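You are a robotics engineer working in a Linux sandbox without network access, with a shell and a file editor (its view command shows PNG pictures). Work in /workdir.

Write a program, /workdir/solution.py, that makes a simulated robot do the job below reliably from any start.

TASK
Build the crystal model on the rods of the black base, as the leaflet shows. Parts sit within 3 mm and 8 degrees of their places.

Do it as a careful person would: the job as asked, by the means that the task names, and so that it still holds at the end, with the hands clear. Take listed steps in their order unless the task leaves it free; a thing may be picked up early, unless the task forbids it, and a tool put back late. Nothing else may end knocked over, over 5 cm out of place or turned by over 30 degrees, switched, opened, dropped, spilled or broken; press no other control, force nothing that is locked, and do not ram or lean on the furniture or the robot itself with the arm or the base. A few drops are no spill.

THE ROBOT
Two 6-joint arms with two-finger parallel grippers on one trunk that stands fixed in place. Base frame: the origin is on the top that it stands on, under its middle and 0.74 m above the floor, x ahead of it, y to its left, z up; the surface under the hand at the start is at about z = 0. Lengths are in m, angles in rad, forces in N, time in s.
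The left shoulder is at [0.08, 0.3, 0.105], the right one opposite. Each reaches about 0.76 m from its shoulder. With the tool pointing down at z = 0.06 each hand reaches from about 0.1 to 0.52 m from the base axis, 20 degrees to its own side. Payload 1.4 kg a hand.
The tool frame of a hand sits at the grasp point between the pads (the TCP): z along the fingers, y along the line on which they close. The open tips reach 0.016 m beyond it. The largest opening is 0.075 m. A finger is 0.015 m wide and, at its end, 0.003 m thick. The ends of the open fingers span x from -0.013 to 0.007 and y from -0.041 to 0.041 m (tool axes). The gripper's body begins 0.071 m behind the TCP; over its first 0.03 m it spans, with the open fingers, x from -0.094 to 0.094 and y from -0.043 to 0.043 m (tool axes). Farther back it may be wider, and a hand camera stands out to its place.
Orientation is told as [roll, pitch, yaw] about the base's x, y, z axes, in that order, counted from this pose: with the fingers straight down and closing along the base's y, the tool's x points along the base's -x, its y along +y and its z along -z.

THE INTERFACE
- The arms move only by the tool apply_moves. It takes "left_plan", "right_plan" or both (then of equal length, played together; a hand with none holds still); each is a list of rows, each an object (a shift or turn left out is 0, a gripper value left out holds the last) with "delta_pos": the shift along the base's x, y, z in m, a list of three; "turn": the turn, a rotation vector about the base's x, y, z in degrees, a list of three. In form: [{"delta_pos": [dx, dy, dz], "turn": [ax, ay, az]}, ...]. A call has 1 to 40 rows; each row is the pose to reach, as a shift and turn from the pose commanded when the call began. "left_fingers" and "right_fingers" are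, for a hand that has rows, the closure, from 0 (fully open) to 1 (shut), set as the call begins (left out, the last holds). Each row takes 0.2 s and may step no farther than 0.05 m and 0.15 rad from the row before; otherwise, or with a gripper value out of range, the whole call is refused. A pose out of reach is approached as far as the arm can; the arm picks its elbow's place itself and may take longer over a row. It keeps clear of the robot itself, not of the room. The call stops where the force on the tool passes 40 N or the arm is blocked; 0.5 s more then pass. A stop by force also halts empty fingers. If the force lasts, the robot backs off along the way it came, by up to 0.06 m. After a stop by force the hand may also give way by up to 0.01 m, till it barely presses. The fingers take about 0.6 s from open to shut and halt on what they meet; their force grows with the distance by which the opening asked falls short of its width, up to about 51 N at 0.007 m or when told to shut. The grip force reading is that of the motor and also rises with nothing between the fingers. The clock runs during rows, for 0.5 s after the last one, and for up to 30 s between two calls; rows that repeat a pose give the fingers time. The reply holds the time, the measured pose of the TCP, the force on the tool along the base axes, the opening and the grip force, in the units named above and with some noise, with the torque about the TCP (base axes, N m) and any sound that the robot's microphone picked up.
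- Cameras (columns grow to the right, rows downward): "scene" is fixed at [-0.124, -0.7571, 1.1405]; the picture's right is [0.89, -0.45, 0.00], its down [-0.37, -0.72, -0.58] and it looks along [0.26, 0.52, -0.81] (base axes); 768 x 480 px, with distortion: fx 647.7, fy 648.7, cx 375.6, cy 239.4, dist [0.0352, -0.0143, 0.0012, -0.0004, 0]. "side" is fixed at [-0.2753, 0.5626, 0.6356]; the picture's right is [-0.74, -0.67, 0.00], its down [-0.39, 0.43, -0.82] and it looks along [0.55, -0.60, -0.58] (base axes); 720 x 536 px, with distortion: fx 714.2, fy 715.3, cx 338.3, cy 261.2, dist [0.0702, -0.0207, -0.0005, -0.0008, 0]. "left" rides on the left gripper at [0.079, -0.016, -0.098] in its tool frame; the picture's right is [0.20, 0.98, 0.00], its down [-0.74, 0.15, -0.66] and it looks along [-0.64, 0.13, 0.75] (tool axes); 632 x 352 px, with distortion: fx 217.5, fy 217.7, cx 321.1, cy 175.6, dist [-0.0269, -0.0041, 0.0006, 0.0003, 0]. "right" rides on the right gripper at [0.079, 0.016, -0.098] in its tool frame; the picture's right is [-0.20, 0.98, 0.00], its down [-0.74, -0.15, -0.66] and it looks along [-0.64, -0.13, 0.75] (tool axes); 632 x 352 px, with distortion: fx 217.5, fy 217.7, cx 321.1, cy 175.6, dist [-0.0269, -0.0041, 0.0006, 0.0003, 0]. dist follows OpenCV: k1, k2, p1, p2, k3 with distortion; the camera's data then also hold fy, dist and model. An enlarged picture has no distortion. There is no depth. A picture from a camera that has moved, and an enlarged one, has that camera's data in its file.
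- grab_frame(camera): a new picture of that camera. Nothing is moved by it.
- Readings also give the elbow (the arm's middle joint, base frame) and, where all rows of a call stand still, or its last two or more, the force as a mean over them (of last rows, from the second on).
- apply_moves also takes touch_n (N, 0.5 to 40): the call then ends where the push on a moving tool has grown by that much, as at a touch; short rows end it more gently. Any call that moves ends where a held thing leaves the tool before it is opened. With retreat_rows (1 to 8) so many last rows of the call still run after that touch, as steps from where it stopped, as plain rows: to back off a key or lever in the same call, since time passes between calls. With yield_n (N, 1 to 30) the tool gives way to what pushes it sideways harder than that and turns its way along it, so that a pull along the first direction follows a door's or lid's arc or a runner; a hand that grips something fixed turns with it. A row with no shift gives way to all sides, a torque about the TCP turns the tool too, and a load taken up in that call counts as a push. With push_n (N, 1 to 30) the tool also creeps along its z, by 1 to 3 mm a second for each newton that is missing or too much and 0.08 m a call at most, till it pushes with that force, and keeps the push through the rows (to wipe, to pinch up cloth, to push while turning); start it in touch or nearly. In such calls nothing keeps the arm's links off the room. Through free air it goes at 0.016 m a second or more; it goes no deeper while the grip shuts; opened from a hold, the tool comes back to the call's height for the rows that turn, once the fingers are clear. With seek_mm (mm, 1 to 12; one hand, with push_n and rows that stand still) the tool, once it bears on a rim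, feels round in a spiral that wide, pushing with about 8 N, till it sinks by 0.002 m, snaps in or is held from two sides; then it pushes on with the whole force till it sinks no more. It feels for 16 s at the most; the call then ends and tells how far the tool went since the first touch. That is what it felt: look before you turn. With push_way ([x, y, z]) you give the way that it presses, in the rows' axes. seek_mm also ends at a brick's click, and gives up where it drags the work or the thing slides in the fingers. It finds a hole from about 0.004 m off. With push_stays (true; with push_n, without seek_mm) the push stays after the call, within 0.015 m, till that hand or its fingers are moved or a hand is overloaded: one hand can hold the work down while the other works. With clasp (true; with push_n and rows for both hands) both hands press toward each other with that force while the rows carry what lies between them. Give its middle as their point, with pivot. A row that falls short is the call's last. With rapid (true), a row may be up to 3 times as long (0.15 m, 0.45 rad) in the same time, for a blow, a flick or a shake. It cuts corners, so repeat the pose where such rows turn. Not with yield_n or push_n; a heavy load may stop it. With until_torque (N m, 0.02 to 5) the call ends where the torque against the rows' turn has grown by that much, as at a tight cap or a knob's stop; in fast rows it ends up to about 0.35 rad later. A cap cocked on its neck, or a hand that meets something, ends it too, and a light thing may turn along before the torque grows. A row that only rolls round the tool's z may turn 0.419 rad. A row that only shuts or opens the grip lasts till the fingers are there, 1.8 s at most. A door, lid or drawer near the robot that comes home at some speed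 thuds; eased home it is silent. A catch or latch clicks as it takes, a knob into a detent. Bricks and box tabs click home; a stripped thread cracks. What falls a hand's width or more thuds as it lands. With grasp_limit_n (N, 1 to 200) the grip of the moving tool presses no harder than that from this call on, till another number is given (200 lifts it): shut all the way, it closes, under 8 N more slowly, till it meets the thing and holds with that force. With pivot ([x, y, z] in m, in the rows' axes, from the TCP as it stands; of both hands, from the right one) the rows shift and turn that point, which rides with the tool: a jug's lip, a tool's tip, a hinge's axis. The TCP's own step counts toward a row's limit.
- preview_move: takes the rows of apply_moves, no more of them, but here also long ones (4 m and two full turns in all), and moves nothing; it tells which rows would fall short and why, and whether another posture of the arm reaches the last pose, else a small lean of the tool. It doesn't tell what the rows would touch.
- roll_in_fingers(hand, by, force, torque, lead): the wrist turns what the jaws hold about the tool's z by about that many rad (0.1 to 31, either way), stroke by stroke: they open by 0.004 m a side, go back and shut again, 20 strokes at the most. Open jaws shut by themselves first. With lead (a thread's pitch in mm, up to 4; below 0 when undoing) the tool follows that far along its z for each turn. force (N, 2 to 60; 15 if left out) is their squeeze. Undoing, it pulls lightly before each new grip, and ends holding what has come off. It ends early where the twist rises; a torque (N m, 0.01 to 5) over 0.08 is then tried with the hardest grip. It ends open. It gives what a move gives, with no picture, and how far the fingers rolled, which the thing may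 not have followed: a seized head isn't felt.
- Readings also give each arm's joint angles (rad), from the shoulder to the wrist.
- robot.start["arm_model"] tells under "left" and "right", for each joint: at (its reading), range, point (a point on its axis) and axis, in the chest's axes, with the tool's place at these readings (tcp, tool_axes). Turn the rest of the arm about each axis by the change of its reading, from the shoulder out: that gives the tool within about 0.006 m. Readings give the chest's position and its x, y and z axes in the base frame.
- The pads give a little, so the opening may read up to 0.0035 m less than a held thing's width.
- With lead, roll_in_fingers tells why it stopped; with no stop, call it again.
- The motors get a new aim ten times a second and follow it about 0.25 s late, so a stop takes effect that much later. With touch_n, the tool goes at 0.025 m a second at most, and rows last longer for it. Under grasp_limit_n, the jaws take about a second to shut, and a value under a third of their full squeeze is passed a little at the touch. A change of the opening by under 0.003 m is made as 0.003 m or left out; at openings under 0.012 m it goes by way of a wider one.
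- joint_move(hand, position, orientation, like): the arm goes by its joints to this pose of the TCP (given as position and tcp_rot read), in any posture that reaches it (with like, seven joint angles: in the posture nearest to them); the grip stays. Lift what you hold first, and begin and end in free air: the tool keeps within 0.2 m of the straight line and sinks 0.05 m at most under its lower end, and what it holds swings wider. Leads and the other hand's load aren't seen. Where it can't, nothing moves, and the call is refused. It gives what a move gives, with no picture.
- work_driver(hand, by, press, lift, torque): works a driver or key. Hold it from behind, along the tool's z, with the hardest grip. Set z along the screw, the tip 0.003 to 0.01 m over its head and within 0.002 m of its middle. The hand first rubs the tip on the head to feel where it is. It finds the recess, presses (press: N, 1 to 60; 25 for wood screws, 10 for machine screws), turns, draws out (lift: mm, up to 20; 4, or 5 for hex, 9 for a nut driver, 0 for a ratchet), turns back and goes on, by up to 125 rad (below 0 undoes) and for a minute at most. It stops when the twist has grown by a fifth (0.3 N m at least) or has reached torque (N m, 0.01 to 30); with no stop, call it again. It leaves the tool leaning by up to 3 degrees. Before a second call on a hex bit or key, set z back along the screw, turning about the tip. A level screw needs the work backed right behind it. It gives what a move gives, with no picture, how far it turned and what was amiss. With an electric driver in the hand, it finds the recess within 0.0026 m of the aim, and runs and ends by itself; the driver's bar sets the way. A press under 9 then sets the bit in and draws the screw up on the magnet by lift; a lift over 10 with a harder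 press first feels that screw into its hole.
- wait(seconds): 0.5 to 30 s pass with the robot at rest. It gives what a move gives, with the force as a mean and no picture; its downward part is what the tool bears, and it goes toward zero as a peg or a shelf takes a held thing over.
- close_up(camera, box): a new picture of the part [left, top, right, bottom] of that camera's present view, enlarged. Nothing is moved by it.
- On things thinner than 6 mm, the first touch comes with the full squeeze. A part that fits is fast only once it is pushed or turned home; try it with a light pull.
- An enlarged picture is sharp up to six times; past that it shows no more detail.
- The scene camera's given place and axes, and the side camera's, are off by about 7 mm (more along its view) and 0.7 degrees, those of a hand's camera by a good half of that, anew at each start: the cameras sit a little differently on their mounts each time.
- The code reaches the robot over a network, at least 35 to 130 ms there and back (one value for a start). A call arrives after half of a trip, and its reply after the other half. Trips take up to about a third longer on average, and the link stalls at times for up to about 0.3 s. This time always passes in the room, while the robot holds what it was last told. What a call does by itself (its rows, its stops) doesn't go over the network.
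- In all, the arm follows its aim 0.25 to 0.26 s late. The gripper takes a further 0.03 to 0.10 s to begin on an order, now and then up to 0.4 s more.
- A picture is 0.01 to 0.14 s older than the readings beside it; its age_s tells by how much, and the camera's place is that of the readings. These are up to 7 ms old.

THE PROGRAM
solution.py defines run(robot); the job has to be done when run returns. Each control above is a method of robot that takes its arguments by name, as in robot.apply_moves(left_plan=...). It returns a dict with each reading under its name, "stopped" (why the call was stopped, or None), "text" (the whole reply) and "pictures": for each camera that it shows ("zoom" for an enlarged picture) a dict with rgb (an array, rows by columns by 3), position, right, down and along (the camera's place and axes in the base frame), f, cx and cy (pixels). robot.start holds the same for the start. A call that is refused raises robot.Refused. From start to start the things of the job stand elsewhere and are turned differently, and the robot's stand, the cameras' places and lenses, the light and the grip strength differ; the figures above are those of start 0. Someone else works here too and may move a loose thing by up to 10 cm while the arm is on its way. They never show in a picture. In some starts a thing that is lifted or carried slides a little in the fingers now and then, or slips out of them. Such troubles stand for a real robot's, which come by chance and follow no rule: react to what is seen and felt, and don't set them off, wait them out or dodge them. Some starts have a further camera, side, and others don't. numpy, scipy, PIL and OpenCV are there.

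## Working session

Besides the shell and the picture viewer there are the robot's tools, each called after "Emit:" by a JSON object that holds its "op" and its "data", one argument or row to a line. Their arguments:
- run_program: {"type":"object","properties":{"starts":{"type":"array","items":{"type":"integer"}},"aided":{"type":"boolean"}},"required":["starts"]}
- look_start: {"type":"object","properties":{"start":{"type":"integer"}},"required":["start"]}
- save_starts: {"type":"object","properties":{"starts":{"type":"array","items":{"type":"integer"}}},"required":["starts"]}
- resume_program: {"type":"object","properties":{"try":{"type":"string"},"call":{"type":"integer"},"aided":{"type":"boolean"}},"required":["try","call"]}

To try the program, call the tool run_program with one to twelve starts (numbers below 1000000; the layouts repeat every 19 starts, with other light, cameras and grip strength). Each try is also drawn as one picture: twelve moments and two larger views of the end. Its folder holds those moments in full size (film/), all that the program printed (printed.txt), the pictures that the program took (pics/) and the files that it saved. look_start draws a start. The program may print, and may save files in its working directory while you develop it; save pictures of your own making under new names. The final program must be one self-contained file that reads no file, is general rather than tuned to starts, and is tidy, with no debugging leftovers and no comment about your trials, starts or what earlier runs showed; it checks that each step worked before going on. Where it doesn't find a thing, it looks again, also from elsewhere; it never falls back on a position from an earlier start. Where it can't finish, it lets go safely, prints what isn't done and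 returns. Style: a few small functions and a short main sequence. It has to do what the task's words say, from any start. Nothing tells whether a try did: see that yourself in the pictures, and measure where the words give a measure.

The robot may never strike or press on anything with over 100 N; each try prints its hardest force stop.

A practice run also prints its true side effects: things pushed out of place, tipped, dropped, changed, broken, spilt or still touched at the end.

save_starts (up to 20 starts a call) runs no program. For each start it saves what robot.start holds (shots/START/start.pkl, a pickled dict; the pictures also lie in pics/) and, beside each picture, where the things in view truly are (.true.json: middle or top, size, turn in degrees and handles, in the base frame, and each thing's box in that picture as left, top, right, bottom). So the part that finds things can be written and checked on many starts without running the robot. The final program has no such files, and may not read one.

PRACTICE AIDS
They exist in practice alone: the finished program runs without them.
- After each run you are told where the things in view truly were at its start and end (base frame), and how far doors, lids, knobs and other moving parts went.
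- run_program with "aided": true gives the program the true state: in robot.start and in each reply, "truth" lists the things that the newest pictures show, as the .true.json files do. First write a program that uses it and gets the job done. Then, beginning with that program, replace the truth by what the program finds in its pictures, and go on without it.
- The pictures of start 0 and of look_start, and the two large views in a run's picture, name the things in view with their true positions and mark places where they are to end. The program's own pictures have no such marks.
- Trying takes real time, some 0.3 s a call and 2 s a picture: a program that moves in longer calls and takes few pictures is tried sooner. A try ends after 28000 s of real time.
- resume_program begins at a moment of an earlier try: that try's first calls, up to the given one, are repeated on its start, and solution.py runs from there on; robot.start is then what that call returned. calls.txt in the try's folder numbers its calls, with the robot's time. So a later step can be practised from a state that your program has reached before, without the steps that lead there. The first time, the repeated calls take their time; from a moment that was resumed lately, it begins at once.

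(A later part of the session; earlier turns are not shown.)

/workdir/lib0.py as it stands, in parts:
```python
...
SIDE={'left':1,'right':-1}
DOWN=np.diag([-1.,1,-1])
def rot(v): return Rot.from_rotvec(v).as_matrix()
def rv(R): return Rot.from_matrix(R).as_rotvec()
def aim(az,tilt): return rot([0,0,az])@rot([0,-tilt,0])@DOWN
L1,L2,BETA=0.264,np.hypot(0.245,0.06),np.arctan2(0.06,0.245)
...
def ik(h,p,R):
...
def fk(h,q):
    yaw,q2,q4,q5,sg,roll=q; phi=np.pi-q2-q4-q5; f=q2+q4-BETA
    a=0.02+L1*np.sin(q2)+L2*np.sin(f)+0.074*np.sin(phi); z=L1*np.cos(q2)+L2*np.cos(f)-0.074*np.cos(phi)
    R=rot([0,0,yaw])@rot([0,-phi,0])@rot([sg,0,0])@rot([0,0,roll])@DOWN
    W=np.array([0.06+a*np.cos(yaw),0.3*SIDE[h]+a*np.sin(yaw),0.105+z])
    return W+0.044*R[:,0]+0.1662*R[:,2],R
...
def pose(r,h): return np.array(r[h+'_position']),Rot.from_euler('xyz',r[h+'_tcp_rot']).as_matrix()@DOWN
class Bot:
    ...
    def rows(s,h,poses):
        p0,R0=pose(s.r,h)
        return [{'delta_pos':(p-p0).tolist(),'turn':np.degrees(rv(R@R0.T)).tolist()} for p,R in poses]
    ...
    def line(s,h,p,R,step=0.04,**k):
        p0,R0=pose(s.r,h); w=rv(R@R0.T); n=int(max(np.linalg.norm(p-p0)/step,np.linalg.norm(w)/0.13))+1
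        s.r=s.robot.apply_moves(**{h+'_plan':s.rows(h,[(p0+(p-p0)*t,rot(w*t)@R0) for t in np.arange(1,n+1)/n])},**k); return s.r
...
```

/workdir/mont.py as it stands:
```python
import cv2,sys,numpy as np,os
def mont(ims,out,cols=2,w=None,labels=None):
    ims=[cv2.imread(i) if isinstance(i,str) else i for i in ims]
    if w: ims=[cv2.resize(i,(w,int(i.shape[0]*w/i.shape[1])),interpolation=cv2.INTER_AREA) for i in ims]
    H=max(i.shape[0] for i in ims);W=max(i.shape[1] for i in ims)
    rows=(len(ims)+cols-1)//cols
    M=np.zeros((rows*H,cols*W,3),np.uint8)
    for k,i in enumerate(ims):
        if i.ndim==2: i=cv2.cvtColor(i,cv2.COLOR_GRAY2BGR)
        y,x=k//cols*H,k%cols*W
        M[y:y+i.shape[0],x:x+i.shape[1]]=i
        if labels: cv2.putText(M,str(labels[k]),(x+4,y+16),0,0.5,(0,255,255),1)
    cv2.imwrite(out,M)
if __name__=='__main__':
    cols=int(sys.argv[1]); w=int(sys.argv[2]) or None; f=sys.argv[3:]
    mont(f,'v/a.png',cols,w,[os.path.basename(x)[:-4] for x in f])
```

View /workdir/v/a.png

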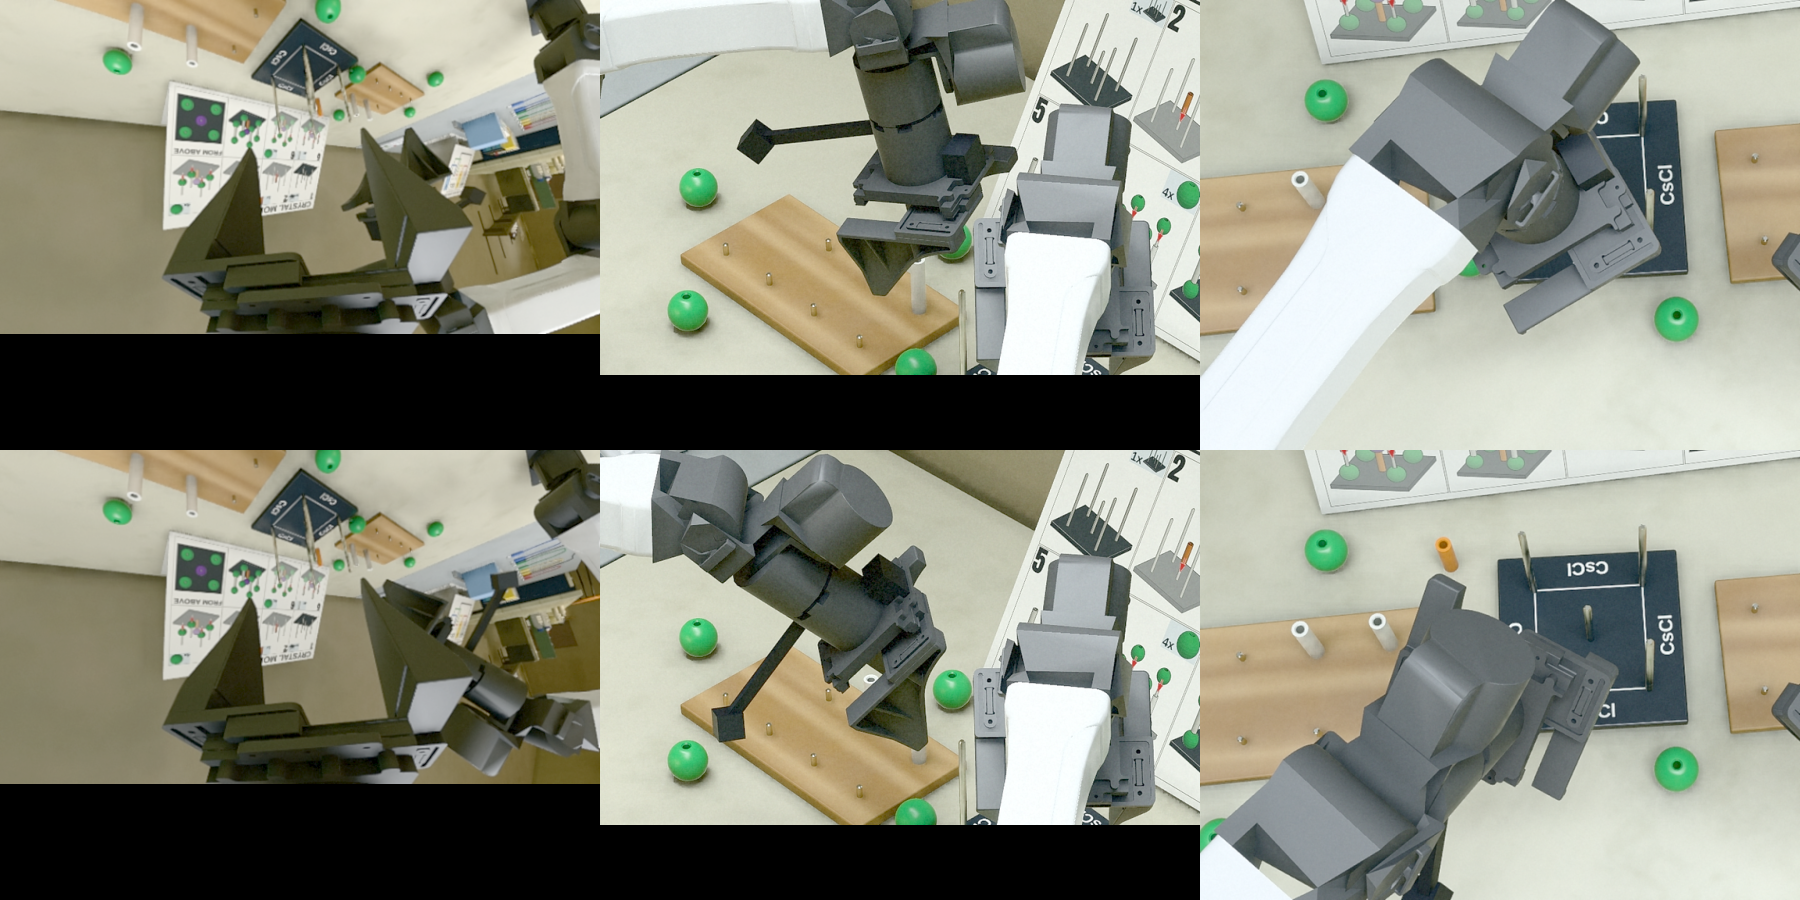

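```bash
cd /workdir; cat > vis0.py <<'E'
from lib0 import *
from scipy.optimize import least_squares
class View:
    def __init__(s,p):
        s.f,s.c=p['f'],np.array([p['cx'],p['cy']]); s.rgb=p['rgb']
        if 'dist' in p:
            K=np.array([[p['f'],0,p['cx']],[0,p['fy'],p['cy']],[0,0,1]]); N=K.copy(); N[1,1]=p['f']
            s.rgb=cv2.undistort(p['rgb'],K,np.array(p['dist']),None,N)
        s.p=np.array(p['position']); s.R=Rot.from_matrix(np.array([p['right'],p['down'],p['along']]).T).as_matrix()
        s.grey=s.rgb.astype(np.float32).mean(2)
    def px(s,P,x=None):
        p,R=(s.p,s.R) if x is None else (s.p+x[:3],rot(x[3:6])@s.R)
        d=(np.asarray(P)-p)@R; return s.c+s.f*d[...,:2]/d[...,2:]
def sample(img,u): 
    return cv2.remap(img,u[...,0].astype(np.float32),u[...,1].astype(np.float32),cv2.INTER_LINEAR,borderMode=cv2.BORDER_REPLICATE)
def square(half,t):
    P=[];T=[]
    for k in range(4):
        R=rot([0,0,k*np.pi/2]); P.append(np.c_[np.full_like(t,half),t,0*t]@R.T); T.append(np.tile(R[:,1],(len(t),1)))
    return np.vstack(P),np.vstack(T)
def fit_lines(v,c,yaw,half=0.045,search=60):
    P,T=square(half,np.linspace(-0.038,0.038,40)); Rb=rot([0,0,yaw]); P=P@Rb.T+c; T=T@Rb.T
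    w=max(0.7,v.f*0.0005/np.linalg.norm(c-v.p)); g=cv2.GaussianBlur(v.grey,(0,0),w)
    top=cv2.morphologyEx(g,cv2.MORPH_TOPHAT,np.ones((int(4*w)*2+1,)*2)); m=np.clip(top/(g-top+25),0,1)
    u=v.px(P); mb=cv2.GaussianBlur(m,(0,0),1.5*w); best=None
    uc=u.mean(0); S=np.arange(-search,search+1,max(1,w)); G=np.stack(np.meshgrid(S,S),-1).reshape(-1,1,2)
    for sc in (0.85,0.92,1,1.08,1.16):
      for a in (-.08,-.04,0,.04,.08):
        uu=(u[::3]-uc)@rot([0,0,a])[:2,:2].T*sc+uc
        s=np.sqrt(sample(mb,(uu+G)[:32000])).mean(1); k=s.argmax()
        if best is None or s[k]>best[0]: best=(s[k],(u-uc)@rot([0,0,a])[:2,:2].T*sc+uc+G[k])
    x=least_squares(lambda x:np.r_[(v.px(P,x)-best[1]).ravel(),x[:3]*500],np.zeros(6)).x
    for rng in (5,4,3,2,2):
        u=v.px(P,x); t=v.px(P+T*1e-4,x)-u; n=t[:,::-1]*[1,-1]/np.linalg.norm(t,axis=1)[:,None]
        o=np.arange(-rng*w-3*w,rng*w+3*w+.01,w/4); pr=sample(g,u[:,None]+o[None,:,None]*n[:,None])
        r=np.minimum(pr[:,12:-12]-pr[:,:-24],pr[:,12:-12]-pr[:,24:]); k=r.argmax(1); i=np.arange(len(k))
        good=(r[i,k]>8)&(k>0)&(k<r.shape[1]-1)&(u>3).all(1)&(u<np.array(g.shape[::-1])-4).all(1); k=k+12
        a,b,d=pr[i,k-3],pr[i,k],pr[i,k+3]; off=o[k]+0.75*w*np.clip(0.5*(a-d)/np.minimum(a-2*b+d,-1e-3),-1,1)
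        q=u+off[:,None]*n
        res=lambda x:np.r_[((v.px(P[good],x)-q[good])*n[good]).sum(1),x[:3]*5]
        s=least_squares(res,x,loss='cauchy',f_scale=0.15*rng,x_scale=[1e-3]*3+[5e-3]*3); x=s.x
    e=np.abs(s.fun[:-3]); return x,(e<0.5).sum(),np.median(e)
E
cat > t6.py <<'E'
from vis0 import *
from mont import mont
import sys
out={}
for run,c,yaw in (('004_start24',[0.4,0.022,0.012],-94),('004_start32',[0.421,-0.09,0.012],-91)):
    L=pickle.load(open(f'runs/{run}/log.pkl','rb')); ims=[]; D=[]
    for l in L:
        if l['tag']!='calz': continue
        v=View(l['pic']); x,n,e=fit_lines(v,np.array(c),np.radians(yaw),search=int(v.f*0.13))
        print(l['cam'][0],round(v.f),(x[:3]*1000).round(1),np.degrees(x[3:]).round(1),n,e.round(2),end=' | ')
        D.append((l,x,n,e))
        im=v.rgb[:,:,::-1].copy(); Rb=rot([0,0,np.radians(yaw)])
        for P in np.vstack([square(0.045,np.array([0.045]))[0]+[0,0,0.121],square(0.075,np.array([0.075,0]))[0],square(0.045,np.array([0.045]))[0]]): cv2.circle(im,tuple((v.px(P@Rb.T+c,x)*16).astype(int).tolist()),24,(0,0,255),-1,shift=4)
        ims.append(im)
    out[run]=D; print()
    mont(ims[::5],f'v/{run}.png',3,600)
pickle.dump(out,open('cal.pkl','wb'))
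E
time python3 t6.py
```

```text
l 492 [-0.4 -0.2 -9.4] [ 1.7 -2.7 -0.8] 138 0.11 | l 379 [1.5 1.3 3.3] [ 1.5 -1.7 -0.8] 151 0.03 | l 352 [-0.9  1.4 -3.1] [ 1.7 -1.8 -1. ] 154 0.05 | l 566 [-1.9  3.9  0.7] [ 1.3 -2.2 -0.7] 141 0.04 | l 502 [ 5.6 -0.5  3.3] [ 1.  -1.4 -1.4] 138 0.13 | l 421 [ 0.6 -0.9  1.4] [ 1.1 -2.3 -0.7] 152 0.04 | l 449 [-2.7  0.1 -5.1] [ 1.8 -2.2 -0.1] 153 0.05 | l 414 [-0.1 -0.4 -1.9] [ 1.4 -2.6 -0.2] 149 0.05 | l 438 [ 0.9 -1.8  5.2] [ 1.3 -1.8 -0.9] 150 0.02 | l 395 [-0.  -0.  -4.3] [ 1.6 -2.5 -0.3] 148 0.11 | l 522 [-0.3  0.4 -0.8] [ 1.3 -2.5 -0.6] 151 0.05 | l 441 [ -3.5  -1.3 -10.7] [ 1.9 -3.  -0.4] 134 0.14 | l 384 [-0.2 -1.1 -1.3] [ 1.4 -2.3 -0.9] 142 0.03 | l 403 [ 0.8  0.6 -0.5] [ 1.4 -2.2 -0.8] 157 0.04 | l 472 [-2.5  1.6 -1.8] [ 1.9 -2.2 -0.4] 146 0.05 | l 383 [-2.  -1.2 -4.1] [ 1.3 -2.6 -0.6] 147 0.09 | l 441 [1.6 1.4 1. ] [ 1.2 -2.2 -0.8] 151 0.03 | l 433 [-1.   1.1 -1.6] [ 1.8 -2.  -0.7] 141 0.08 | l 423 [-2.9  4.5 -0.3] [ 1.8 -1.4 -0.9] 150 0.05 | l 371 [-3.5  4.7 -1.7] [ 1.9 -1.4 -1. ] 152 0.07 | l 461 [0.3 0.  1.1] [ 1.3 -2.3 -0.6] 152 0.04 | l 362 [ 0.3 -0.6 -1.4] [ 1.3 -2.4 -1.1] 150 0.04 | r 418 [-8.9 -3.6  3.2] [ 0.9  2.7 -3.4] 150 0.03 | r 346 [-5.3 -4.9  2.4] [-0.9  2.1 -3. ] 145 0.09 | r 462 [-5.7 -7.7  4.9] [-0.9  0.5 -3.4] 152 0.03 | r 486 [-7.1 -1.6  7.8] [ 1.   3.9 -2.5] 158 0.06 | r 473 [ 0.9 -0.8  7.8] [-0.2  3.4 -3.3] 153 0.04 | r 436 [ -5.7 -11.3   6.4] [-0.9  1.8 -3.7] 152 0.04 | r 496 [-10.4  -4.5   0.3] [ 1.3  3.4 -2.7] 151 0.04 | r 485 [ -6.8 -15.5   0.8] [-0.9  2.4 -3.1] 153 0.06 | r 455 [-4.3 -0.7  7.8] [-1.2  1.8 -3.2] 160 0.08 | r 420 [-5.6 -8.5  2.7] [-0.3  0.4 -3.2] 151 0.04 | r 502 [ -7.5 -11.9   2. ] [-0.3  2.7 -2.9] 149 0.09 | r 588 [-9.6 -5.6  2.2] [ 0.8  2.9 -2.8] 147 0.04 | r 366 [-5.  -4.7  7.2] [-1.7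  2.  -3.4] 158 0.04 | r 378 [0.8 1.  3.1] [-0.5 -0.8 -2.8] 127 0.05 | r 467 [-7.1 -4.   5.2] [-1.   1.3 -3.2] 156 0.05 | r 477 [-4.6 -7.5 -1. ] [-0.4  0.5 -2.7] 150 0.06 | r 522 [-7.2 -3.8  7.2] [-0.8  2.2 -3.3] 150 0.06 | r 458 [-4.3 -5.2 -0.7] [-0.   1.2 -2.9] 153 0.08 | r 547 [-4.7 -6.2  2.1] [-0.6 -0.1 -3.2] 151 0.06 | r 470 [-1.1 -4.  -0.6] [ 0.1 -0.6 -2.7] 151 0.08 | r 491 [-5.6 -1.8  5.4] [-0.3  2.3 -3.3] 157 0.08 | r 440 [-0.3 -1.7  1.6] [-1.  -0.5 -3.2] 149 0.08 | 
l 520 [-0.9  7.1  7.9] [-1.   1.9 -1.1] 132 0.08 | l 385 [ 6.5 -8.5 -1.4] [-2.3 -0.2 -1.1] 149 0.04 | l 502 [ -3.7 -11.2   0.5] [-2.  -0.5 -0.6] 123 0.08 | l 446 [ -0.7 -12.   -4.4] [-1.7  0.7 -1. ] 153 0.03 | l 431 [ 2.4 -8.5 -1.4] [-1.1  0.4 -1.4] 150 0.03 | l 534 [ -3.6 -11.1   0.4] [-2.5 -0.9 -1.2] 150 0.05 | l 451 [  0.5 -10.9  -5.4] [-2.   0.5 -1.3] 152 0.04 | l 360 [ 7.3 -3.5  0.6] [-1.7 -0.4 -1.4] 148 0.08 | l 432 [ 6.8 -0.2  2.4] [-1.8  0.2 -1.3] 151 0.04 | l 462 [ 6.4 -5.3 -4.2] [-1.2 -0.  -0.7] 130 0.08 | l 491 [ -8.7 -11.6  -6.5] [-1.5  0.8 -0.5] 159 0.04 | l 482 [ -5.4 -12.9  -6.2] [-1.8  0.8 -1. ] 160 0.05 | l 584 [ 5.6 -7.4 -1.4] [-2.5 -0.8 -1.2] 151 0.03 | l 522 [ 8.6 -3.9 -0.3] [-2.7 -1.5 -0.3] 152 0.06 | l 430 [ 5.2 -7.5 -1.3] [-2.  -0.2 -0.9] 158 0.03 | l 620 [ 2.5 -8.1  4.1] [-2.6 -1.6 -1.5] 153 0.03 | l 495 [ 3.1 -1.8 -0.5] [-0.9  0.9 -0.6] 149 0.03 | l 398 [ 3.8 -8.1 -1.2] [-1.6 -0.2 -1.1] 146 0.06 | l 465 [ 3.7 -9.5 -1.5] [-2.3 -0.1 -1. ] 151 0.04 | l 464 [ 6.6 -3.2 -1.9] [-1.5  0.6 -0.9] 146 0.06 | l 489 [ 1.7  7.4 -1.1] [-1.4  0.1 -1.1] 150 0.04 | l 462 [ 6.4  1.4 -1.3] [-2.1  0.4 -0.8] 151 0.05 | r 365 [-10.4  -6.3  -0.9] [-0.9 -2.6 -0.3] 151 0.08 | r 392 [-4.1 -1.9  4.5] [ 0.1 -2.4 -0.5] 153 0.04 | r 471 [-8.6 -0.5  1.1] [ 0.7 -2.9 -0.2] 150 0.04 | r 426 [-11.4   2.9  -2. ]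 [ 0.4 -2.7 -0.5] 125 0.08 | r 452 [ -5.6 -11.9   5.1] [-1.5 -1.2 -0.5] 152 0.02 | r 380 [-5.5 -1.8 -3.6] [ 0.  -2.6 -1. ] 123 0.12 | r 441 [-5.6  0.3  1.2] [ 0.5 -2.7 -0.4] 151 0.03 | r 511 [ -6.6 -14.2   2.7] [-1.8 -0.6  0. ] 152 0.05 | r 339 [-15.9   7.1  -1.4] [-0.6 -3.2 -0.1] 148 0.05 | r 432 [-5.2 -1.1  3.4] [ 0.4 -2.5 -0.5] 152 0.04 | r 530 [-2.2 -7.   8.9] [-1.4 -1.6 -0.4] 151 0.04 | r 400 [-12.2   2.2  -3.6] [-0.  -3.1 -0.3] 138 0.04 | r 480 [-5.7 -6.2 -0.3] [-0.9 -2.5 -0.4] 151 0.05 | r 509 [-7.3  1.  -2. ] [ 0.9 -2.6 -0.8] 147 0.07 | r 477 [-7.4 -5.2 -3. ] [-0.1 -3.2 -1.2] 150 0.08 | r 484 [-10.5  -2.   -3.1] [ 1.4 -3.6 -0.5] 150 0.07 | r 392 [-8.   1.6 -1.5] [ 0.7 -2.7 -0.1] 130 0.07 | r 454 [-12.7  -2.   -3.3] [-0.2 -3.3 -0.1] 142 0.08 | r 506 [-7.  -0.5 -2.3] [ 0.3 -3.  -0.8] 147 0.09 | r 381 [-4.7 -0.6 -0.4] [ 0.  -2.7 -0.7] 148 0.04 | r 465 [ -5.7 -11.1   4.5] [-1.5 -1.4 -0.5] 151 0.03 | r 441 [-6.3 -4.4 -2.1] [-0.6 -2.7 -0.8] 151 0.08 | 
real	0m31.470s
user	0m33.673s
sys	0m1.046s
```

View /workdir/v/004_start24.png

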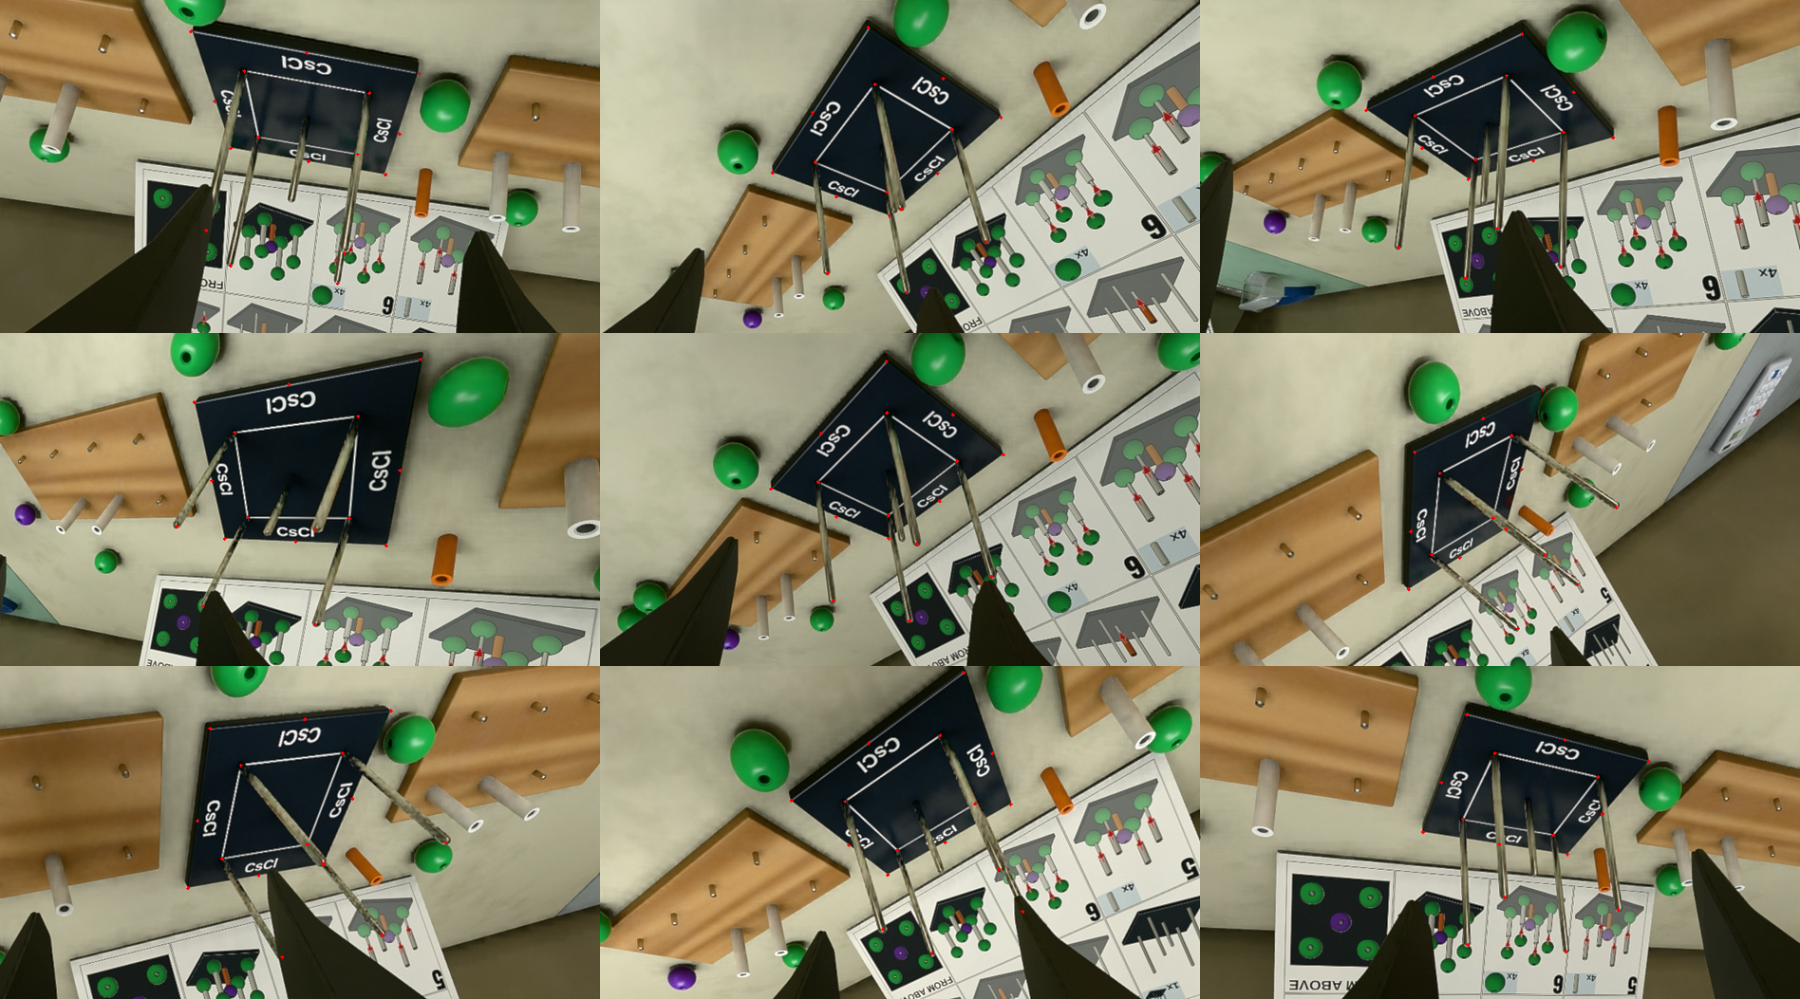

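```bash
cd /workdir; cat > t7.py <<'E'
from vis0 import *
D=pickle.load(open('cal.pkl','rb'))
def chain(h,q):
    yaw,q2,q4,q5,sg,roll=q; phi=np.pi-q2-q4-q5; f=q2+q4-BETA
    return np.array([0,np.sin(q2),np.sin(f),np.sin(phi),np.sin(sg)*np.cos(phi)])
for run,c in (('004_start24',[0.4,0.022,0.012]),('004_start32',[0.421,-0.09,0.012])):
  c=np.array(c)
  for h in SIDE:
    O=[];prev=None
    for l,x,n,e in D[run]:
        if l['cam']!=h: continue
        v=View(l['pic']); p,R=pose(l['r'],h); q=ik(h,p,R)
        sg=np.sign(q-prev) if prev is not None else q*0; prev=q
        O.append((q,R.T@(v.p-p),R.T@v.R,v.p+x[:3],rot(x[3:])@v.R,sg))
    def res(z,mode):
        out=[]
        for q,mp,mR,tp,tR,sg in O:
            dq=z[:6].copy(); g=chain(h,q)
            if 's' in mode:
                t5=0.1*g[3]; t4=0.45*g[2]+t5; t2=0.7*g[1]+t4
                dq+=[0,z[16]*t2,z[17]*t4,-z[18]*g[3],z[19]*g[4],0]
            if 'b' in mode: dq+=z[20:26]*sg
            p,R=fk(h,q+dq); cp=p+R@(mp+z[6:9]); cR=R@rot(z[9:12])@mR
            B=rot([0,0,z[14]]); tp2=B@(tp-c)*(1+z[15])+c+[z[12],z[13],0]; tR2=B@tR
            # error expressed at the base centre
            out.append(np.r_[(cR@tR2.T@(c+[z[12],z[13],0.05]-tp2)+cp-(c+[z[12],z[13],0.05]))*1000,np.degrees(rv(cR@tR2.T))*3])
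        return np.r_[np.ravel(out),z[:6]/0.05,z[6:9]/0.004,z[9:12]/0.01,z[12:14]/0.0005,z[14]/0.005,z[15]/0.02,z[16:]/0.05]
    for mode in ('','s','sb'):
        s=least_squares(res,np.zeros(26),args=(mode,),loss='soft_l1'); r=s.fun[:len(O)*6].reshape(-1,6); z=s.x
        print(run,h,mode,'rms mm',r[:,:3].std(0).round(2),'deg',(r[:,3:].std(0)/3).round(2),'| dq',np.degrees(z[:6]).round(1),'mount',(z[6:9]*1000).round(1),np.degrees(z[9:12]).round(1),'sc',z[15].round(3),'sag',np.degrees(z[16:20]).round(1),'bl',np.degrees(z[20:]).round(2))
E
python3 t7.py
```

```text
004_start24 left  rms mm [1.07 0.72 1.73] deg [0.24 0.23 0.17] | dq [-0.7  0.1 -0.2 -0.   1.2 -1.7] mount [1.3 1.2 1.3] [-0.7 -0.5  0. ] sc -0.004 sag [0. 0. 0. 0.] bl [0. 0. 0. 0. 0. 0.]
004_start24 left s rms mm [0.9  0.71 1.57] deg [0.2  0.25 0.16] | dq [-0.6 -0.3 -0.8 -0.3  1.2 -1.8] mount [1.  1.1 1.8] [-0.6 -0.4  0. ] sc -0.004 sag [ 0.6  1.3 -0.7  0. ] bl [0. 0. 0. 0. 0. 0.]
004_start24 left sb rms mm [0.9  0.57 1.52] deg [0.19 0.23 0.11] | dq [-0.7 -0.  -0.9 -0.4  1.3 -1.7] mount [0.8 1.1 1.4] [-0.6 -0.5  0. ] sc -0.006 sag [ 0.3  1.8 -0.5 -0.1] bl [-0.12  0.09  0.06  0.05 -0.03 -0.11]
004_start24 right  rms mm [0.88 0.8  0.87] deg [0.14 0.12 0.17] | dq [-0.5  0.3 -0.4  2.1 -1.3 -3.3] mount [ 4.8  0.2 -5.9] [-0.2 -0.4  0.1] sc 0.002 sag [0. 0. 0. 0.] bl [0. 0. 0. 0. 0. 0.]
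004_start24 right s rms mm [0.84 0.81 0.67] deg [0.13 0.13 0.17] | dq [-0.5  0.5 -1.3  2.2 -1.3 -3.3] mount [ 4.9  0.1 -4.1] [-0.2 -0.4  0.1] sc 0.001 sag [-0.2  1.1 -0.5 -0. ] bl [0. 0. 0. 0. 0. 0.]
004_start24 right sb rms mm [0.48 0.55 0.7 ] deg [0.13 0.16 0.12] | dq [-0.5  0.5 -1.   1.9 -1.3 -3.4] mount [ 4.4  0.3 -3.5] [-0.1 -0.4  0.1] sc -0.003 sag [-0.1  0.8 -0.6 -0.1] bl [-0.12 -0.03  0.01  0.02  0.04 -0.07]
004_start32 left  rms mm [1.86 1.25 2.55] deg [0.39 0.27 0.22] | dq [ 0.4 -0.1  0.5 -1.2 -2.4 -0.5] mount [-9.  -0.3  7.7] [-0.3 -0.7  0.1] sc -0.013 sag [0. 0. 0. 0.] bl [0. 0. 0. 0. 0. 0.]
004_start32 left s rms mm [1.96 1.08 2.03] deg [0.33 0.26 0.2 ] | dq [ 0.5 -1.4  2.4 -1.9 -2.4 -0.5] mount [-10.6  -0.4   6.4] [-0.3 -0.6  0.1] sc -0.014 sag [ 1.4 -1.4  0.   0.1] bl [0. 0. 0. 0. 0. 0.]
004_start32 left sb rms mm [1.81 0.99 1.99] deg [0.33 0.26 0.18] | dq [ 0.5 -1.4  2.5 -2.2 -2.4 -0.4] mount [-11.1  -0.5   6.3] [-0.3 -0.6  0.1] sc -0.017 sag [ 1.4 -1.1 -0.   0.2] bl [-0.09 -0.07 -0.07 -0.   -0.08 -0.12]
004_start32 right  rms mm [0.79 0.98 1.97] deg [0.32 0.24 0.21] | dq [ 1.  -0.5  1.1 -2.  -1.8  0.3] mount [ 3.7 -5.1 -1.5] [-0.  -0.8  0.1] sc -0.02 sag [0. 0. 0. 0.] bl [0. 0. 0. 0. 0. 0.]
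004_start32 right s rms mm [0.71 0.78 1.22] deg [0.29 0.2  0.21] | dq [ 1.  -1.   1.7 -2.2 -1.8  0.2] mount [ 3.3 -5.2 -3.5] [-0.1 -0.6  0.1] sc -0.02 sag [ 1.5 -0.2  0.5  0.3] bl [0. 0. 0. 0. 0. 0.]
004_start32 right sb rms mm [0.77 0.63 1.17] deg [0.28 0.18 0.15] | dq [ 1.1 -1.1  2.2 -2.2 -1.9  0.3] mount [ 3.  -5.4 -3.3] [-0.1 -0.6  0.1] sc -0.021 sag [ 1.7 -1.2  0.4  0.3] bl [ 0.01 -0.03 -0.01 -0.07  0.05 -0.15]
```

```bash
cd /workdir; cat > e2.py <<'E'
def run(robot):
    b=Bot(robot); rng=np.random.default_rng(1); out=[]
    for h in SIDE:
        p,R=pose(b.r,h); b.line(h,np.array([p[0]-0.08,p[1],0.2]),aim(0,0.3))
    cmd={};q0={}
    for h,r in (('left',0.47),('right',0.36)):
        az=0.5*SIDE[h]; p=np.array([0.06+r*np.cos(az),0.3*SIDE[h]+r*np.sin(az),0.16]); R=aim(az-0.3*SIDE[h],0.6)
        b.r=robot.joint_move(hand=h,position=p.tolist(),orientation=Rot.from_matrix(R@DOWN).as_euler('xyz').tolist())
        cmd[h]=(p,R); q0[h]=ik(h,p,R)
    q=dict(q0)
    for k in range(75):
        out.append({h:(q[h].copy(),ik(h,*pose(b.r,h)),b.r[h+'_ft_force'],b.r[h+'_joint angles']) for h in SIDE})
        plan={}
        for h in SIDE:
            s=(1.5 if k<25 else 0.4)*np.pi/180
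            q[h]=q[h]+rng.normal(size=6)*s-0.15*(q[h]-q0[h]); p,R=fk(h,q[h])
            d=p-cmd[h][0]; w=np.degrees(rv(R@cmd[h][1].T)); n=2 if k<25 else 1
            plan[h+'_plan']=[{'delta_pos':(d*(i+1)/n).tolist(),'turn':(w*(i+1)/n).tolist()} for i in range(n)]; cmd[h]=(p,R)
        b.r=robot.apply_moves(**plan)
    pickle.dump(out,open('fr.pkl','wb'))
E
cat lib0.py e2.py > solution.py
```

```text
(no output)
```

Emit:
{"op": "run_program", "data": {
  "starts": [32,40]
}}

```text
start 32: the program ran to its end; ended at 70 s after 79 calls; force stops 0; side effects: none; picture: runs/005_start32/film.png
truly, at the start (base frame, m): model base middle [0.421, -0.09, 0.067], turned -91.0 degrees; green ball middle [0.275, 0.259, 0.017], turned 124.0 degrees; green ball middle [0.441, 0.228, 0.029], turned 178.0 degrees; white spacer middle [0.448, 0.112, 0.04], turned -99.0 degrees; green ball middle [0.513, 0.195, 0.017], turned 5.0 degrees; green ball middle [0.29, 0.124, 0.017], turned -14.0 degrees; white spacer middle [0.458, 0.171, 0.04], turned -99.0 degrees; green ball middle [0.299, -0.197, 0.017], turned 80.0 degrees; green ball middle [0.508, -0.34, 0.017], turned 35.0 degrees; white spacer middle [0.416, -0.397, 0.04], turned -94.0 degrees; green ball middle [0.288, -0.078, 0.017], turned -55.0 degrees; green ball middle [0.405, -0.459, 0.029], turned -59.0 degrees; white spacer middle [0.421, -0.337, 0.04], turned -94.0 degrees; orange spacer middle [0.46, 0.033, 0.023], turned 63.0 degrees; purple ball middle [0.375, -0.313, 0.027], turned -103.0 degrees; peg board middle [0.384, -0.364, 0.012], turned -94.0 degrees
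truly, at the end (base frame, m): model base middle [0.421, -0.09, 0.067], turned -91.0 degrees; green ball middle [0.275, 0.259, 0.017], turned 124.0 degrees; green ball middle [0.441, 0.228, 0.029], turned 178.0 degrees; white spacer middle [0.448, 0.112, 0.04], turned -99.0 degrees; green ball middle [0.513, 0.195, 0.017], turned 5.0 degrees; green ball middle [0.29, 0.124, 0.017], turned -14.0 degrees; white spacer middle [0.458, 0.171, 0.04], turned -99.0 degrees; green ball middle [0.299, -0.197, 0.017], turned 80.0 degrees; green ball middle [0.508, -0.34, 0.017], turned 35.0 degrees; white spacer middle [0.416, -0.397, 0.04], turned -94.0 degrees; green ball middle [0.288, -0.078, 0.017], turned -55.0 degrees; green ball middle [0.405, -0.459, 0.029], turned -59.0 degrees; white spacer middle [0.421, -0.337, 0.04], turned -94.0 degrees; orange spacer middle [0.46, 0.033, 0.023], turned 63.0 degrees; purple ball middle [0.375, -0.313, 0.027], turned -103.0 degrees; peg board middle [0.384, -0.364, 0.012], turned -94.0 degrees

start 40: the program ran to its end; ended at 76 s after 79 calls; force stops 0; side effects: none; picture: runs/005_start40/film.png
truly, at the start (base frame, m): model base middle [0.324, 0.048, 0.067], turned 178.0 degrees; green ball middle [0.361, 0.167, 0.017], turned 110.0 degrees; green ball middle [0.293, 0.247, 0.017], turned -155.0 degrees; white spacer middle [0.479, 0.179, 0.04], turned -87.0 degrees; green ball middle [0.318, 0.328, 0.017], turned 93.0 degrees; green ball middle [0.275, 0.173, 0.017], turned 38.0 degrees; white spacer middle [0.475, 0.239, 0.04], turned -87.0 degrees; green ball middle [0.288, -0.191, 0.017], turned -141.0 degrees; green ball middle [0.483, -0.209, 0.017], turned 56.0 degrees; white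 spacer middle [0.436, -0.24, 0.04], turned -88.0 degrees; green ball middle [0.48, -0.05, 0.017], turned -11.0 degrees; green ball middle [0.501, -0.126, 0.017], turned 170.0 degrees; white spacer middle [0.434, -0.18, 0.04], turned -88.0 degrees; orange spacer middle [0.404, 0.423, 0.023], turned 158.0 degrees; purple ball middle [0.494, 0.031, 0.015], turned 138.0 degrees; peg board middle [0.439, 0.267, 0.012], turned -87.0 degrees
truly, at the end (base frame, m): model base middle [0.324, 0.048, 0.067], turned 178.0 degrees; green ball middle [0.361, 0.167, 0.017], turned 110.0 degrees; green ball middle [0.293, 0.247, 0.017], turned -155.0 degrees; white spacer middle [0.479, 0.179, 0.04], turned -87.0 degrees; green ball middle [0.318, 0.328, 0.017], turned 93.0 degrees; green ball middle [0.275, 0.173, 0.017], turned 38.0 degrees; white spacer middle [0.475, 0.239, 0.04], turned -87.0 degrees; green ball middle [0.288, -0.191, 0.017], turned -141.0 degrees; green ball middle [0.483, -0.209, 0.017], turned 56.0 degrees; white spacer middle [0.436, -0.24, 0.04], turned -88.0 degrees; green ball middle [0.48, -0.05, 0.017], turned -11.0 degrees; green ball middle [0.501, -0.126, 0.017], turned 170.0 degrees; white spacer middle [0.434, -0.18, 0.04], turned -88.0 degrees; orange spacer middle [0.404, 0.423, 0.023], turned 158.0 degrees; purple ball middle [0.494, 0.031, 0.015], turned 138.0 degrees; peg board middle [0.439, 0.267, 0.012], turned -87.0 degrees
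```

```bash
cd /workdir; cat > t8.py <<'E'
from lib0 import *
import glob
for f in sorted(glob.glob('runs/*/fr.pkl')):
    D=pickle.load(open(f,'rb'))
    for h in SIDE:
        c=np.degrees([d[h][0] for d in D]); q=np.degrees([d[h][1] for d in D]); lag=c-q; dq=np.diff(q,axis=0); lag=lag[1:]
        print(f,h,'first lag',(c-q)[0].round(2))
        for j in range(6):
            up=dq[:,j]>0.12; dn=dq[:,j]<-0.12; st=~up&~dn; big=np.arange(len(up))<25
            print('  j',j,'up %.2f±%.2f (big %.2f)'%(lag[up,j].mean(),lag[up,j].std(),lag[up&big,j].mean()),'dn %.2f±%.2f (big %.2f)'%(lag[dn,j].mean(),lag[dn,j].std(),lag[dn&big,j].mean()),'stuck',st.sum(),lag[st,j].min().round(2),lag[st,j].max().round(2))
E
python3 t8.py
```

```text
runs/005_start32/fr.pkl left first lag [-0.24  0.3  -0.35 -0.19 -0.24 -0.37]
  j 0 up 0.15±0.15 (big 0.14) dn -0.15±0.20 (big -0.26) stuck 21 -0.31 0.43
  j 1 up 0.63±0.35 (big 0.38) dn -0.66±0.28 (big -0.66) stuck 38 -0.8 0.96
  j 2 up 0.06±0.41 (big 0.33) dn -0.27±0.39 (big -0.28) stuck 21 -0.53 0.88
  j 3 up 0.09±0.36 (big 0.07) dn -0.24±0.41 (big -0.57) stuck 27 -0.7 0.57
  j 4 up 0.20±0.16 (big 0.24) dn -0.26±0.17 (big -0.32) stuck 31 -0.62 0.45
  j 5 up 0.42±0.18 (big 0.37) dn -0.32±0.15 (big -0.34) stuck 22 -0.51 0.65
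runs/005_start32/fr.pkl right first lag [-0.04  0.35  0.69 -0.32  0.17  0.27]
  j 0 up 0.13±0.17 (big 0.09) dn -0.08±0.16 (big -0.19) stuck 17 -0.33 0.28
  j 1 up 0.47±0.18 (big 0.52) dn -0.47±0.20 (big -0.46) stuck 48 -1.04 0.77
  j 2 up 0.26±0.25 (big 0.11) dn -0.51±0.41 (big -0.53) stuck 36 -1.14 0.53
  j 3 up 0.32±0.32 (big 0.37) dn -0.28±0.25 (big -0.36) stuck 32 -0.84 0.44
  j 4 up 0.37±0.30 (big 0.54) dn -0.32±0.24 (big -0.30) stuck 32 -0.4 0.48
  j 5 up 0.36±0.19 (big 0.45) dn -0.35±0.29 (big -0.40) stuck 29 -0.55 0.67
runs/005_start40/fr.pkl left first lag [-0.14  0.44 -0.42  0.09 -0.39 -0.28]
  j 0 up 0.16±0.14 (big 0.19) dn -0.24±0.15 (big -0.32) stuck 24 -0.36 0.44
  j 1 up 0.58±0.28 (big 0.58) dn -0.81±0.16 (big -0.83) stuck 46 -1.27 0.83
  j 2 up 0.32±0.23 (big 0.31) dn -0.23±0.49 (big -0.41) stuck 31 -0.9 1.2
  j 3 up 0.13±0.31 (big 0.27) dn -0.38±0.29 (big -0.53) stuck 31 -0.72 0.61
  j 4 up 0.17±0.28 (big 0.25) dn -0.29±0.23 (big -0.33) stuck 27 -0.53 0.53
  j 5 up 0.37±0.16 (big 0.28) dn -0.25±0.18 (big -0.31) stuck 24 -0.37 0.51
runs/005_start40/fr.pkl right first lag [-0.33  0.41  0.81 -0.67  0.83  0.57]
  j 0 up 0.24±0.13 (big 0.34) dn -0.12±0.13 (big -0.16) stuck 21 -0.28 0.49
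  j 1 up 0.44±0.17 (big 0.41) dn -0.53±0.23 (big -0.54) stuck 48 -0.68 0.83
  j 2 up 0.24±0.34 (big 0.25) dn -0.60±0.44 (big -0.65) stuck 39 -0.76 0.65
  j 3 up 0.28±0.28 (big 0.42) dn -0.36±0.27 (big -0.40) stuck 29 -0.78 0.38
  j 4 up 0.28±0.26 (big 0.42) dn -0.34±0.19 (big -0.35) stuck 24 -0.64 0.51
  j 5 up 0.36±0.18 (big 0.36) dn -0.42±0.13 (big -0.47) stuck 22 -0.51 0.56
```

```bash
cd /workdir; cat > plot.py <<'E'
import numpy as np,cv2
def scatter(sets,W=300,H=260,xl=None,yl=None,title=''):
    im=np.full((H,W,3),255,np.uint8); X=np.concatenate([s[0] for s in sets]);Y=np.concatenate([s[1] for s in sets])
    xl=xl or (X.min(),X.max()+1e-9); yl=yl or (Y.min(),Y.max()+1e-9)
    f=lambda x,y:(int((x-xl[0])/(xl[1]-xl[0])*(W-1)),int((yl[1]-y)/(yl[1]-yl[0])*(H-1)))
    cv2.line(im,f(xl[0],0),f(xl[1],0),(180,)*3);cv2.line(im,f(0,yl[0]),f(0,yl[1]),(180,)*3)
    for k,(x,y) in enumerate(sets):
        for a,b in zip(x,y): cv2.circle(im,f(a,b),2,[(255,0,0),(0,0,255),(0,160,0),(0,0,0),(200,0,200),(0,160,200)][k%6],-1)
    cv2.putText(im,f'{title} x{xl[0]:.3g}..{xl[1]:.3g} y{yl[0]:.3g}..{yl[1]:.3g}',(2,12),0,0.4,(0,0,0)); cv2.rectangle(im,(0,0),(W-1,H-1),(0,0,0))
    return im
E
cat > t8.py <<'E'
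from lib0 import *
from plot import *
from mont import mont
import glob
S=[]
for f in sorted(glob.glob('runs/*/fr.pkl')):
    D=pickle.load(open(f,'rb'))
    for h in SIDE:
        c=np.degrees([d[h][0] for d in D]); q=np.degrees([d[h][1] for d in D]); S.append((c[1:]-q[:-1],q[1:]-q[:-1]))
mont([scatter([(a[:,j],b[:,j]) for a,b in S],400,340,(-2,2),(-2,2),str(j)) for j in range(6)],'v/a.png',3)
E
python3 t8.py
```

```text
(no output)
```

View /workdir/v/a.png

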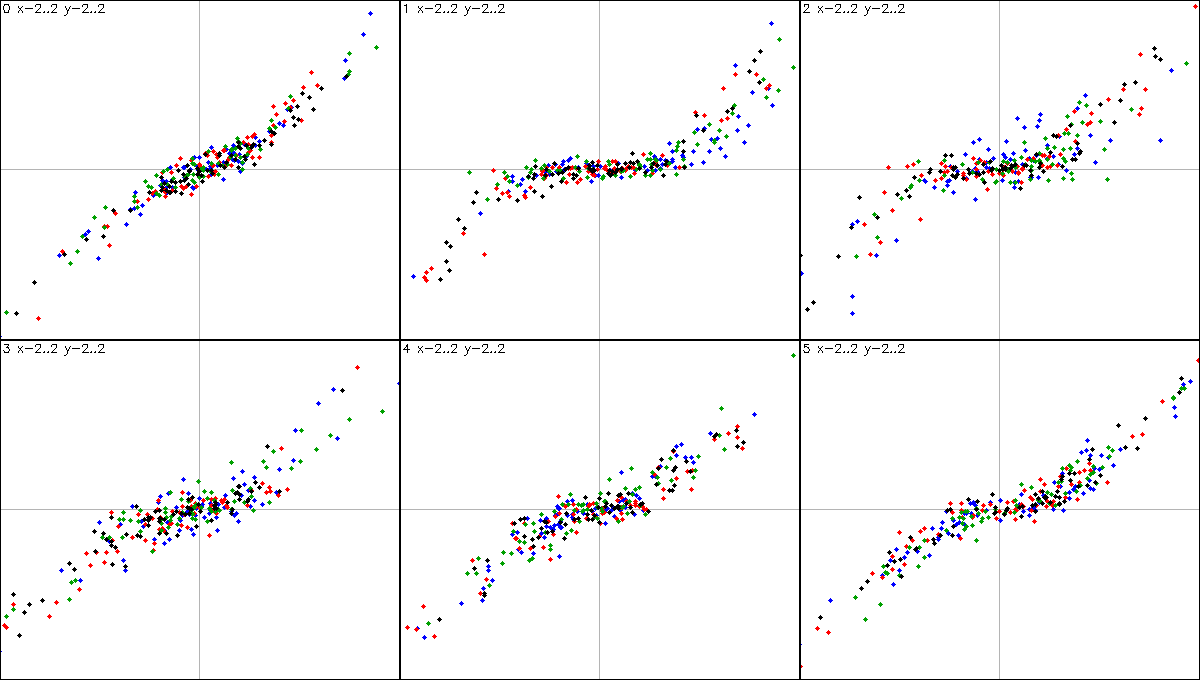

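```bash
cd /workdir; cat > t8.py <<'E'
from lib0 import *
import glob
for f in sorted(glob.glob('runs/*/fr.pkl')):
    D=pickle.load(open(f,'rb'))
    for h in SIDE:
        c=np.degrees([d[h][0] for d in D]); q=np.degrees([d[h][1] for d in D]); J=np.degrees([d[h][3] for d in D])[:,[0,1,3,4,5,6]]
        print(np.minimum((q-J).std(0),(q+J).std(0)).round(3))
        # regress motion on all joints' pre-lag and on the step, small steps only
        pre=(c[1:]-q[:-1])[25:]; st=np.diff(c,axis=0)[25:]; mv=np.diff(q,axis=0)[25:]
        A=np.c_[pre,st,np.ones(len(pre))]; w=np.linalg.lstsq(A,mv,rcond=None)[0]
        if h=='left': print(w.T.round(2)); print((mv-A@w).std(0).round(2))
        P=np.array([fk(h,np.radians(a))[0]-fk(h,np.radians(b))[0] for a,b in zip(q,c)])*1000
        print('cart lag std',P[26:].std(0).round(2),P[:26].std(0).round(2))
E
python3 t8.py
cat > e2.py <<'E'
def run(robot):
    b=Bot(robot); rng=np.random.default_rng(1); out=[]
    for h in SIDE:
        p,R=pose(b.r,h); b.line(h,np.array([p[0]-0.08,p[1],0.2]),aim(0,0.3))
    P0={}
    for h,r in (('left',0.47),('right',0.36)):
        az=0.5*SIDE[h]; p=np.array([0.06+r*np.cos(az),0.3*SIDE[h]+r*np.sin(az),0.16]); R=aim(az-0.3*SIDE[h],0.6)
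        b.r=robot.joint_move(hand=h,position=p.tolist(),orientation=Rot.from_matrix(R@DOWN).as_euler('xyz').tolist()); P0[h]=(p,R,az)
    cmd=np.zeros(3); f=open('out.txt','w')
    def mv(d,n=1,tag='',hold=0,**k):
        nonlocal cmd
        d=np.array(d)/1000; rows=[{'delta_pos':(d*(i+1)/n).tolist()} for i in range(n)]; rows+=[rows[-1]]*hold
        b.r=robot.apply_moves(left_plan=rows,right_plan=rows,**k); cmd=cmd+d
        print(tag,(cmd*1000).round(1),*[((pose(b.r,h)[0]-P0[h][0]-cmd)*1000).round(1) for h in SIDE],b.r['left_ft_force'],b.r['time_s'],b.r['stopped'] or '',file=f)
    for k in range(3): mv([0,0,15],1,'up'); mv([0,0,-15],1,'dn')
    for k in range(2): mv([0,0,15],1,'up'); mv([0,0,-15],5,'dnslow')
    mv([0,0,15],1,'up')
    for k in range(14): mv([0,0,-2],1,'step')
    for k in range(3): mv([0,0,0],1,'still',hold=4)
    for k in range(8): mv([0.7,0,0],1,'x')
    for k in range(8): mv([0,0.7,0],1,'y')
    for k in range(3): mv([0,0,15],1,'up'); mv([0,0,-15],3,'touch',touch_n=5)
E
cat lib0.py e2.py > solution.py
```

```text
[0.04  0.06  0.08  0.067 0.059 0.047]
[[ 0.3  -0.    0.06  0.03 -0.09 -0.    0.36 -0.01 -0.01 -0.03  0.09  0.02 -0.02]
 [-0.28  0.37  0.03 -0.07 -0.26  0.11  0.17 -0.09 -0.09  0.06  0.28 -0.2  -0.03]
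 [-0.05  0.11  0.51 -0.08 -0.25  0.1   0.01 -0.04 -0.05  0.17  0.22 -0.16  0.01]
 [-0.02 -0.05  0.04  0.59  0.09  0.09  0.07 -0.01 -0.2  -0.11  0.05 -0.06  0.02]
 [ 0.27 -0.05 -0.08  0.04  0.62  0.   -0.28  0.09  0.01 -0.01 -0.05 -0.01  0.05]
 [ 0.22  0.02 -0.07 -0.05 -0.04  0.44 -0.29  0.07  0.09  0.02  0.06  0.03 -0.03]]
[0.08 0.12 0.2  0.18 0.14 0.14]
cart lag std [1.42 1.82 4.34] [1.83 2.51 4.42]
[0.041 0.049 0.062 0.064 0.045 0.044]
cart lag std [1.5  1.39 3.09] [1.88 1.77 3.95]
[0.04  0.053 0.081 0.067 0.061 0.056]
[[ 0.45 -0.02  0.04  0.01 -0.01 -0.05  0.2   0.06 -0.06  0.01 -0.06  0.06 -0.  ]
 [-0.15  0.28  0.11  0.06 -0.2   0.18  0.15  0.08 -0.18 -0.01  0.13 -0.14 -0.01]
 [ 0.25 -0.07  0.31  0.03  0.16 -0.02 -0.38  0.18 -0.   -0.13 -0.31  0.03  0.02]
 [-0.19  0.05  0.02  0.36 -0.09 -0.11  0.31 -0.1  -0.12  0.11  0.16  0.13  0.04]
 [-0.03 -0.1  -0.07  0.09  0.55 -0.01 -0.    0.04  0.17 -0.1   0.07 -0.02  0.07]
 [ 0.01  0.08 -0.03  0.08 -0.01  0.5  -0.1  -0.07  0.07 -0.04 -0.    0.02 -0.02]]
[0.1  0.18 0.15 0.13 0.14 0.1 ]
cart lag std [1.6  1.96 4.97] [1.75 2.77 4.58]
[0.043 0.048 0.064 0.058 0.057 0.049]
cart lag std [1.52 1.56 3.06] [2.05 2.02 3.9 ]
```

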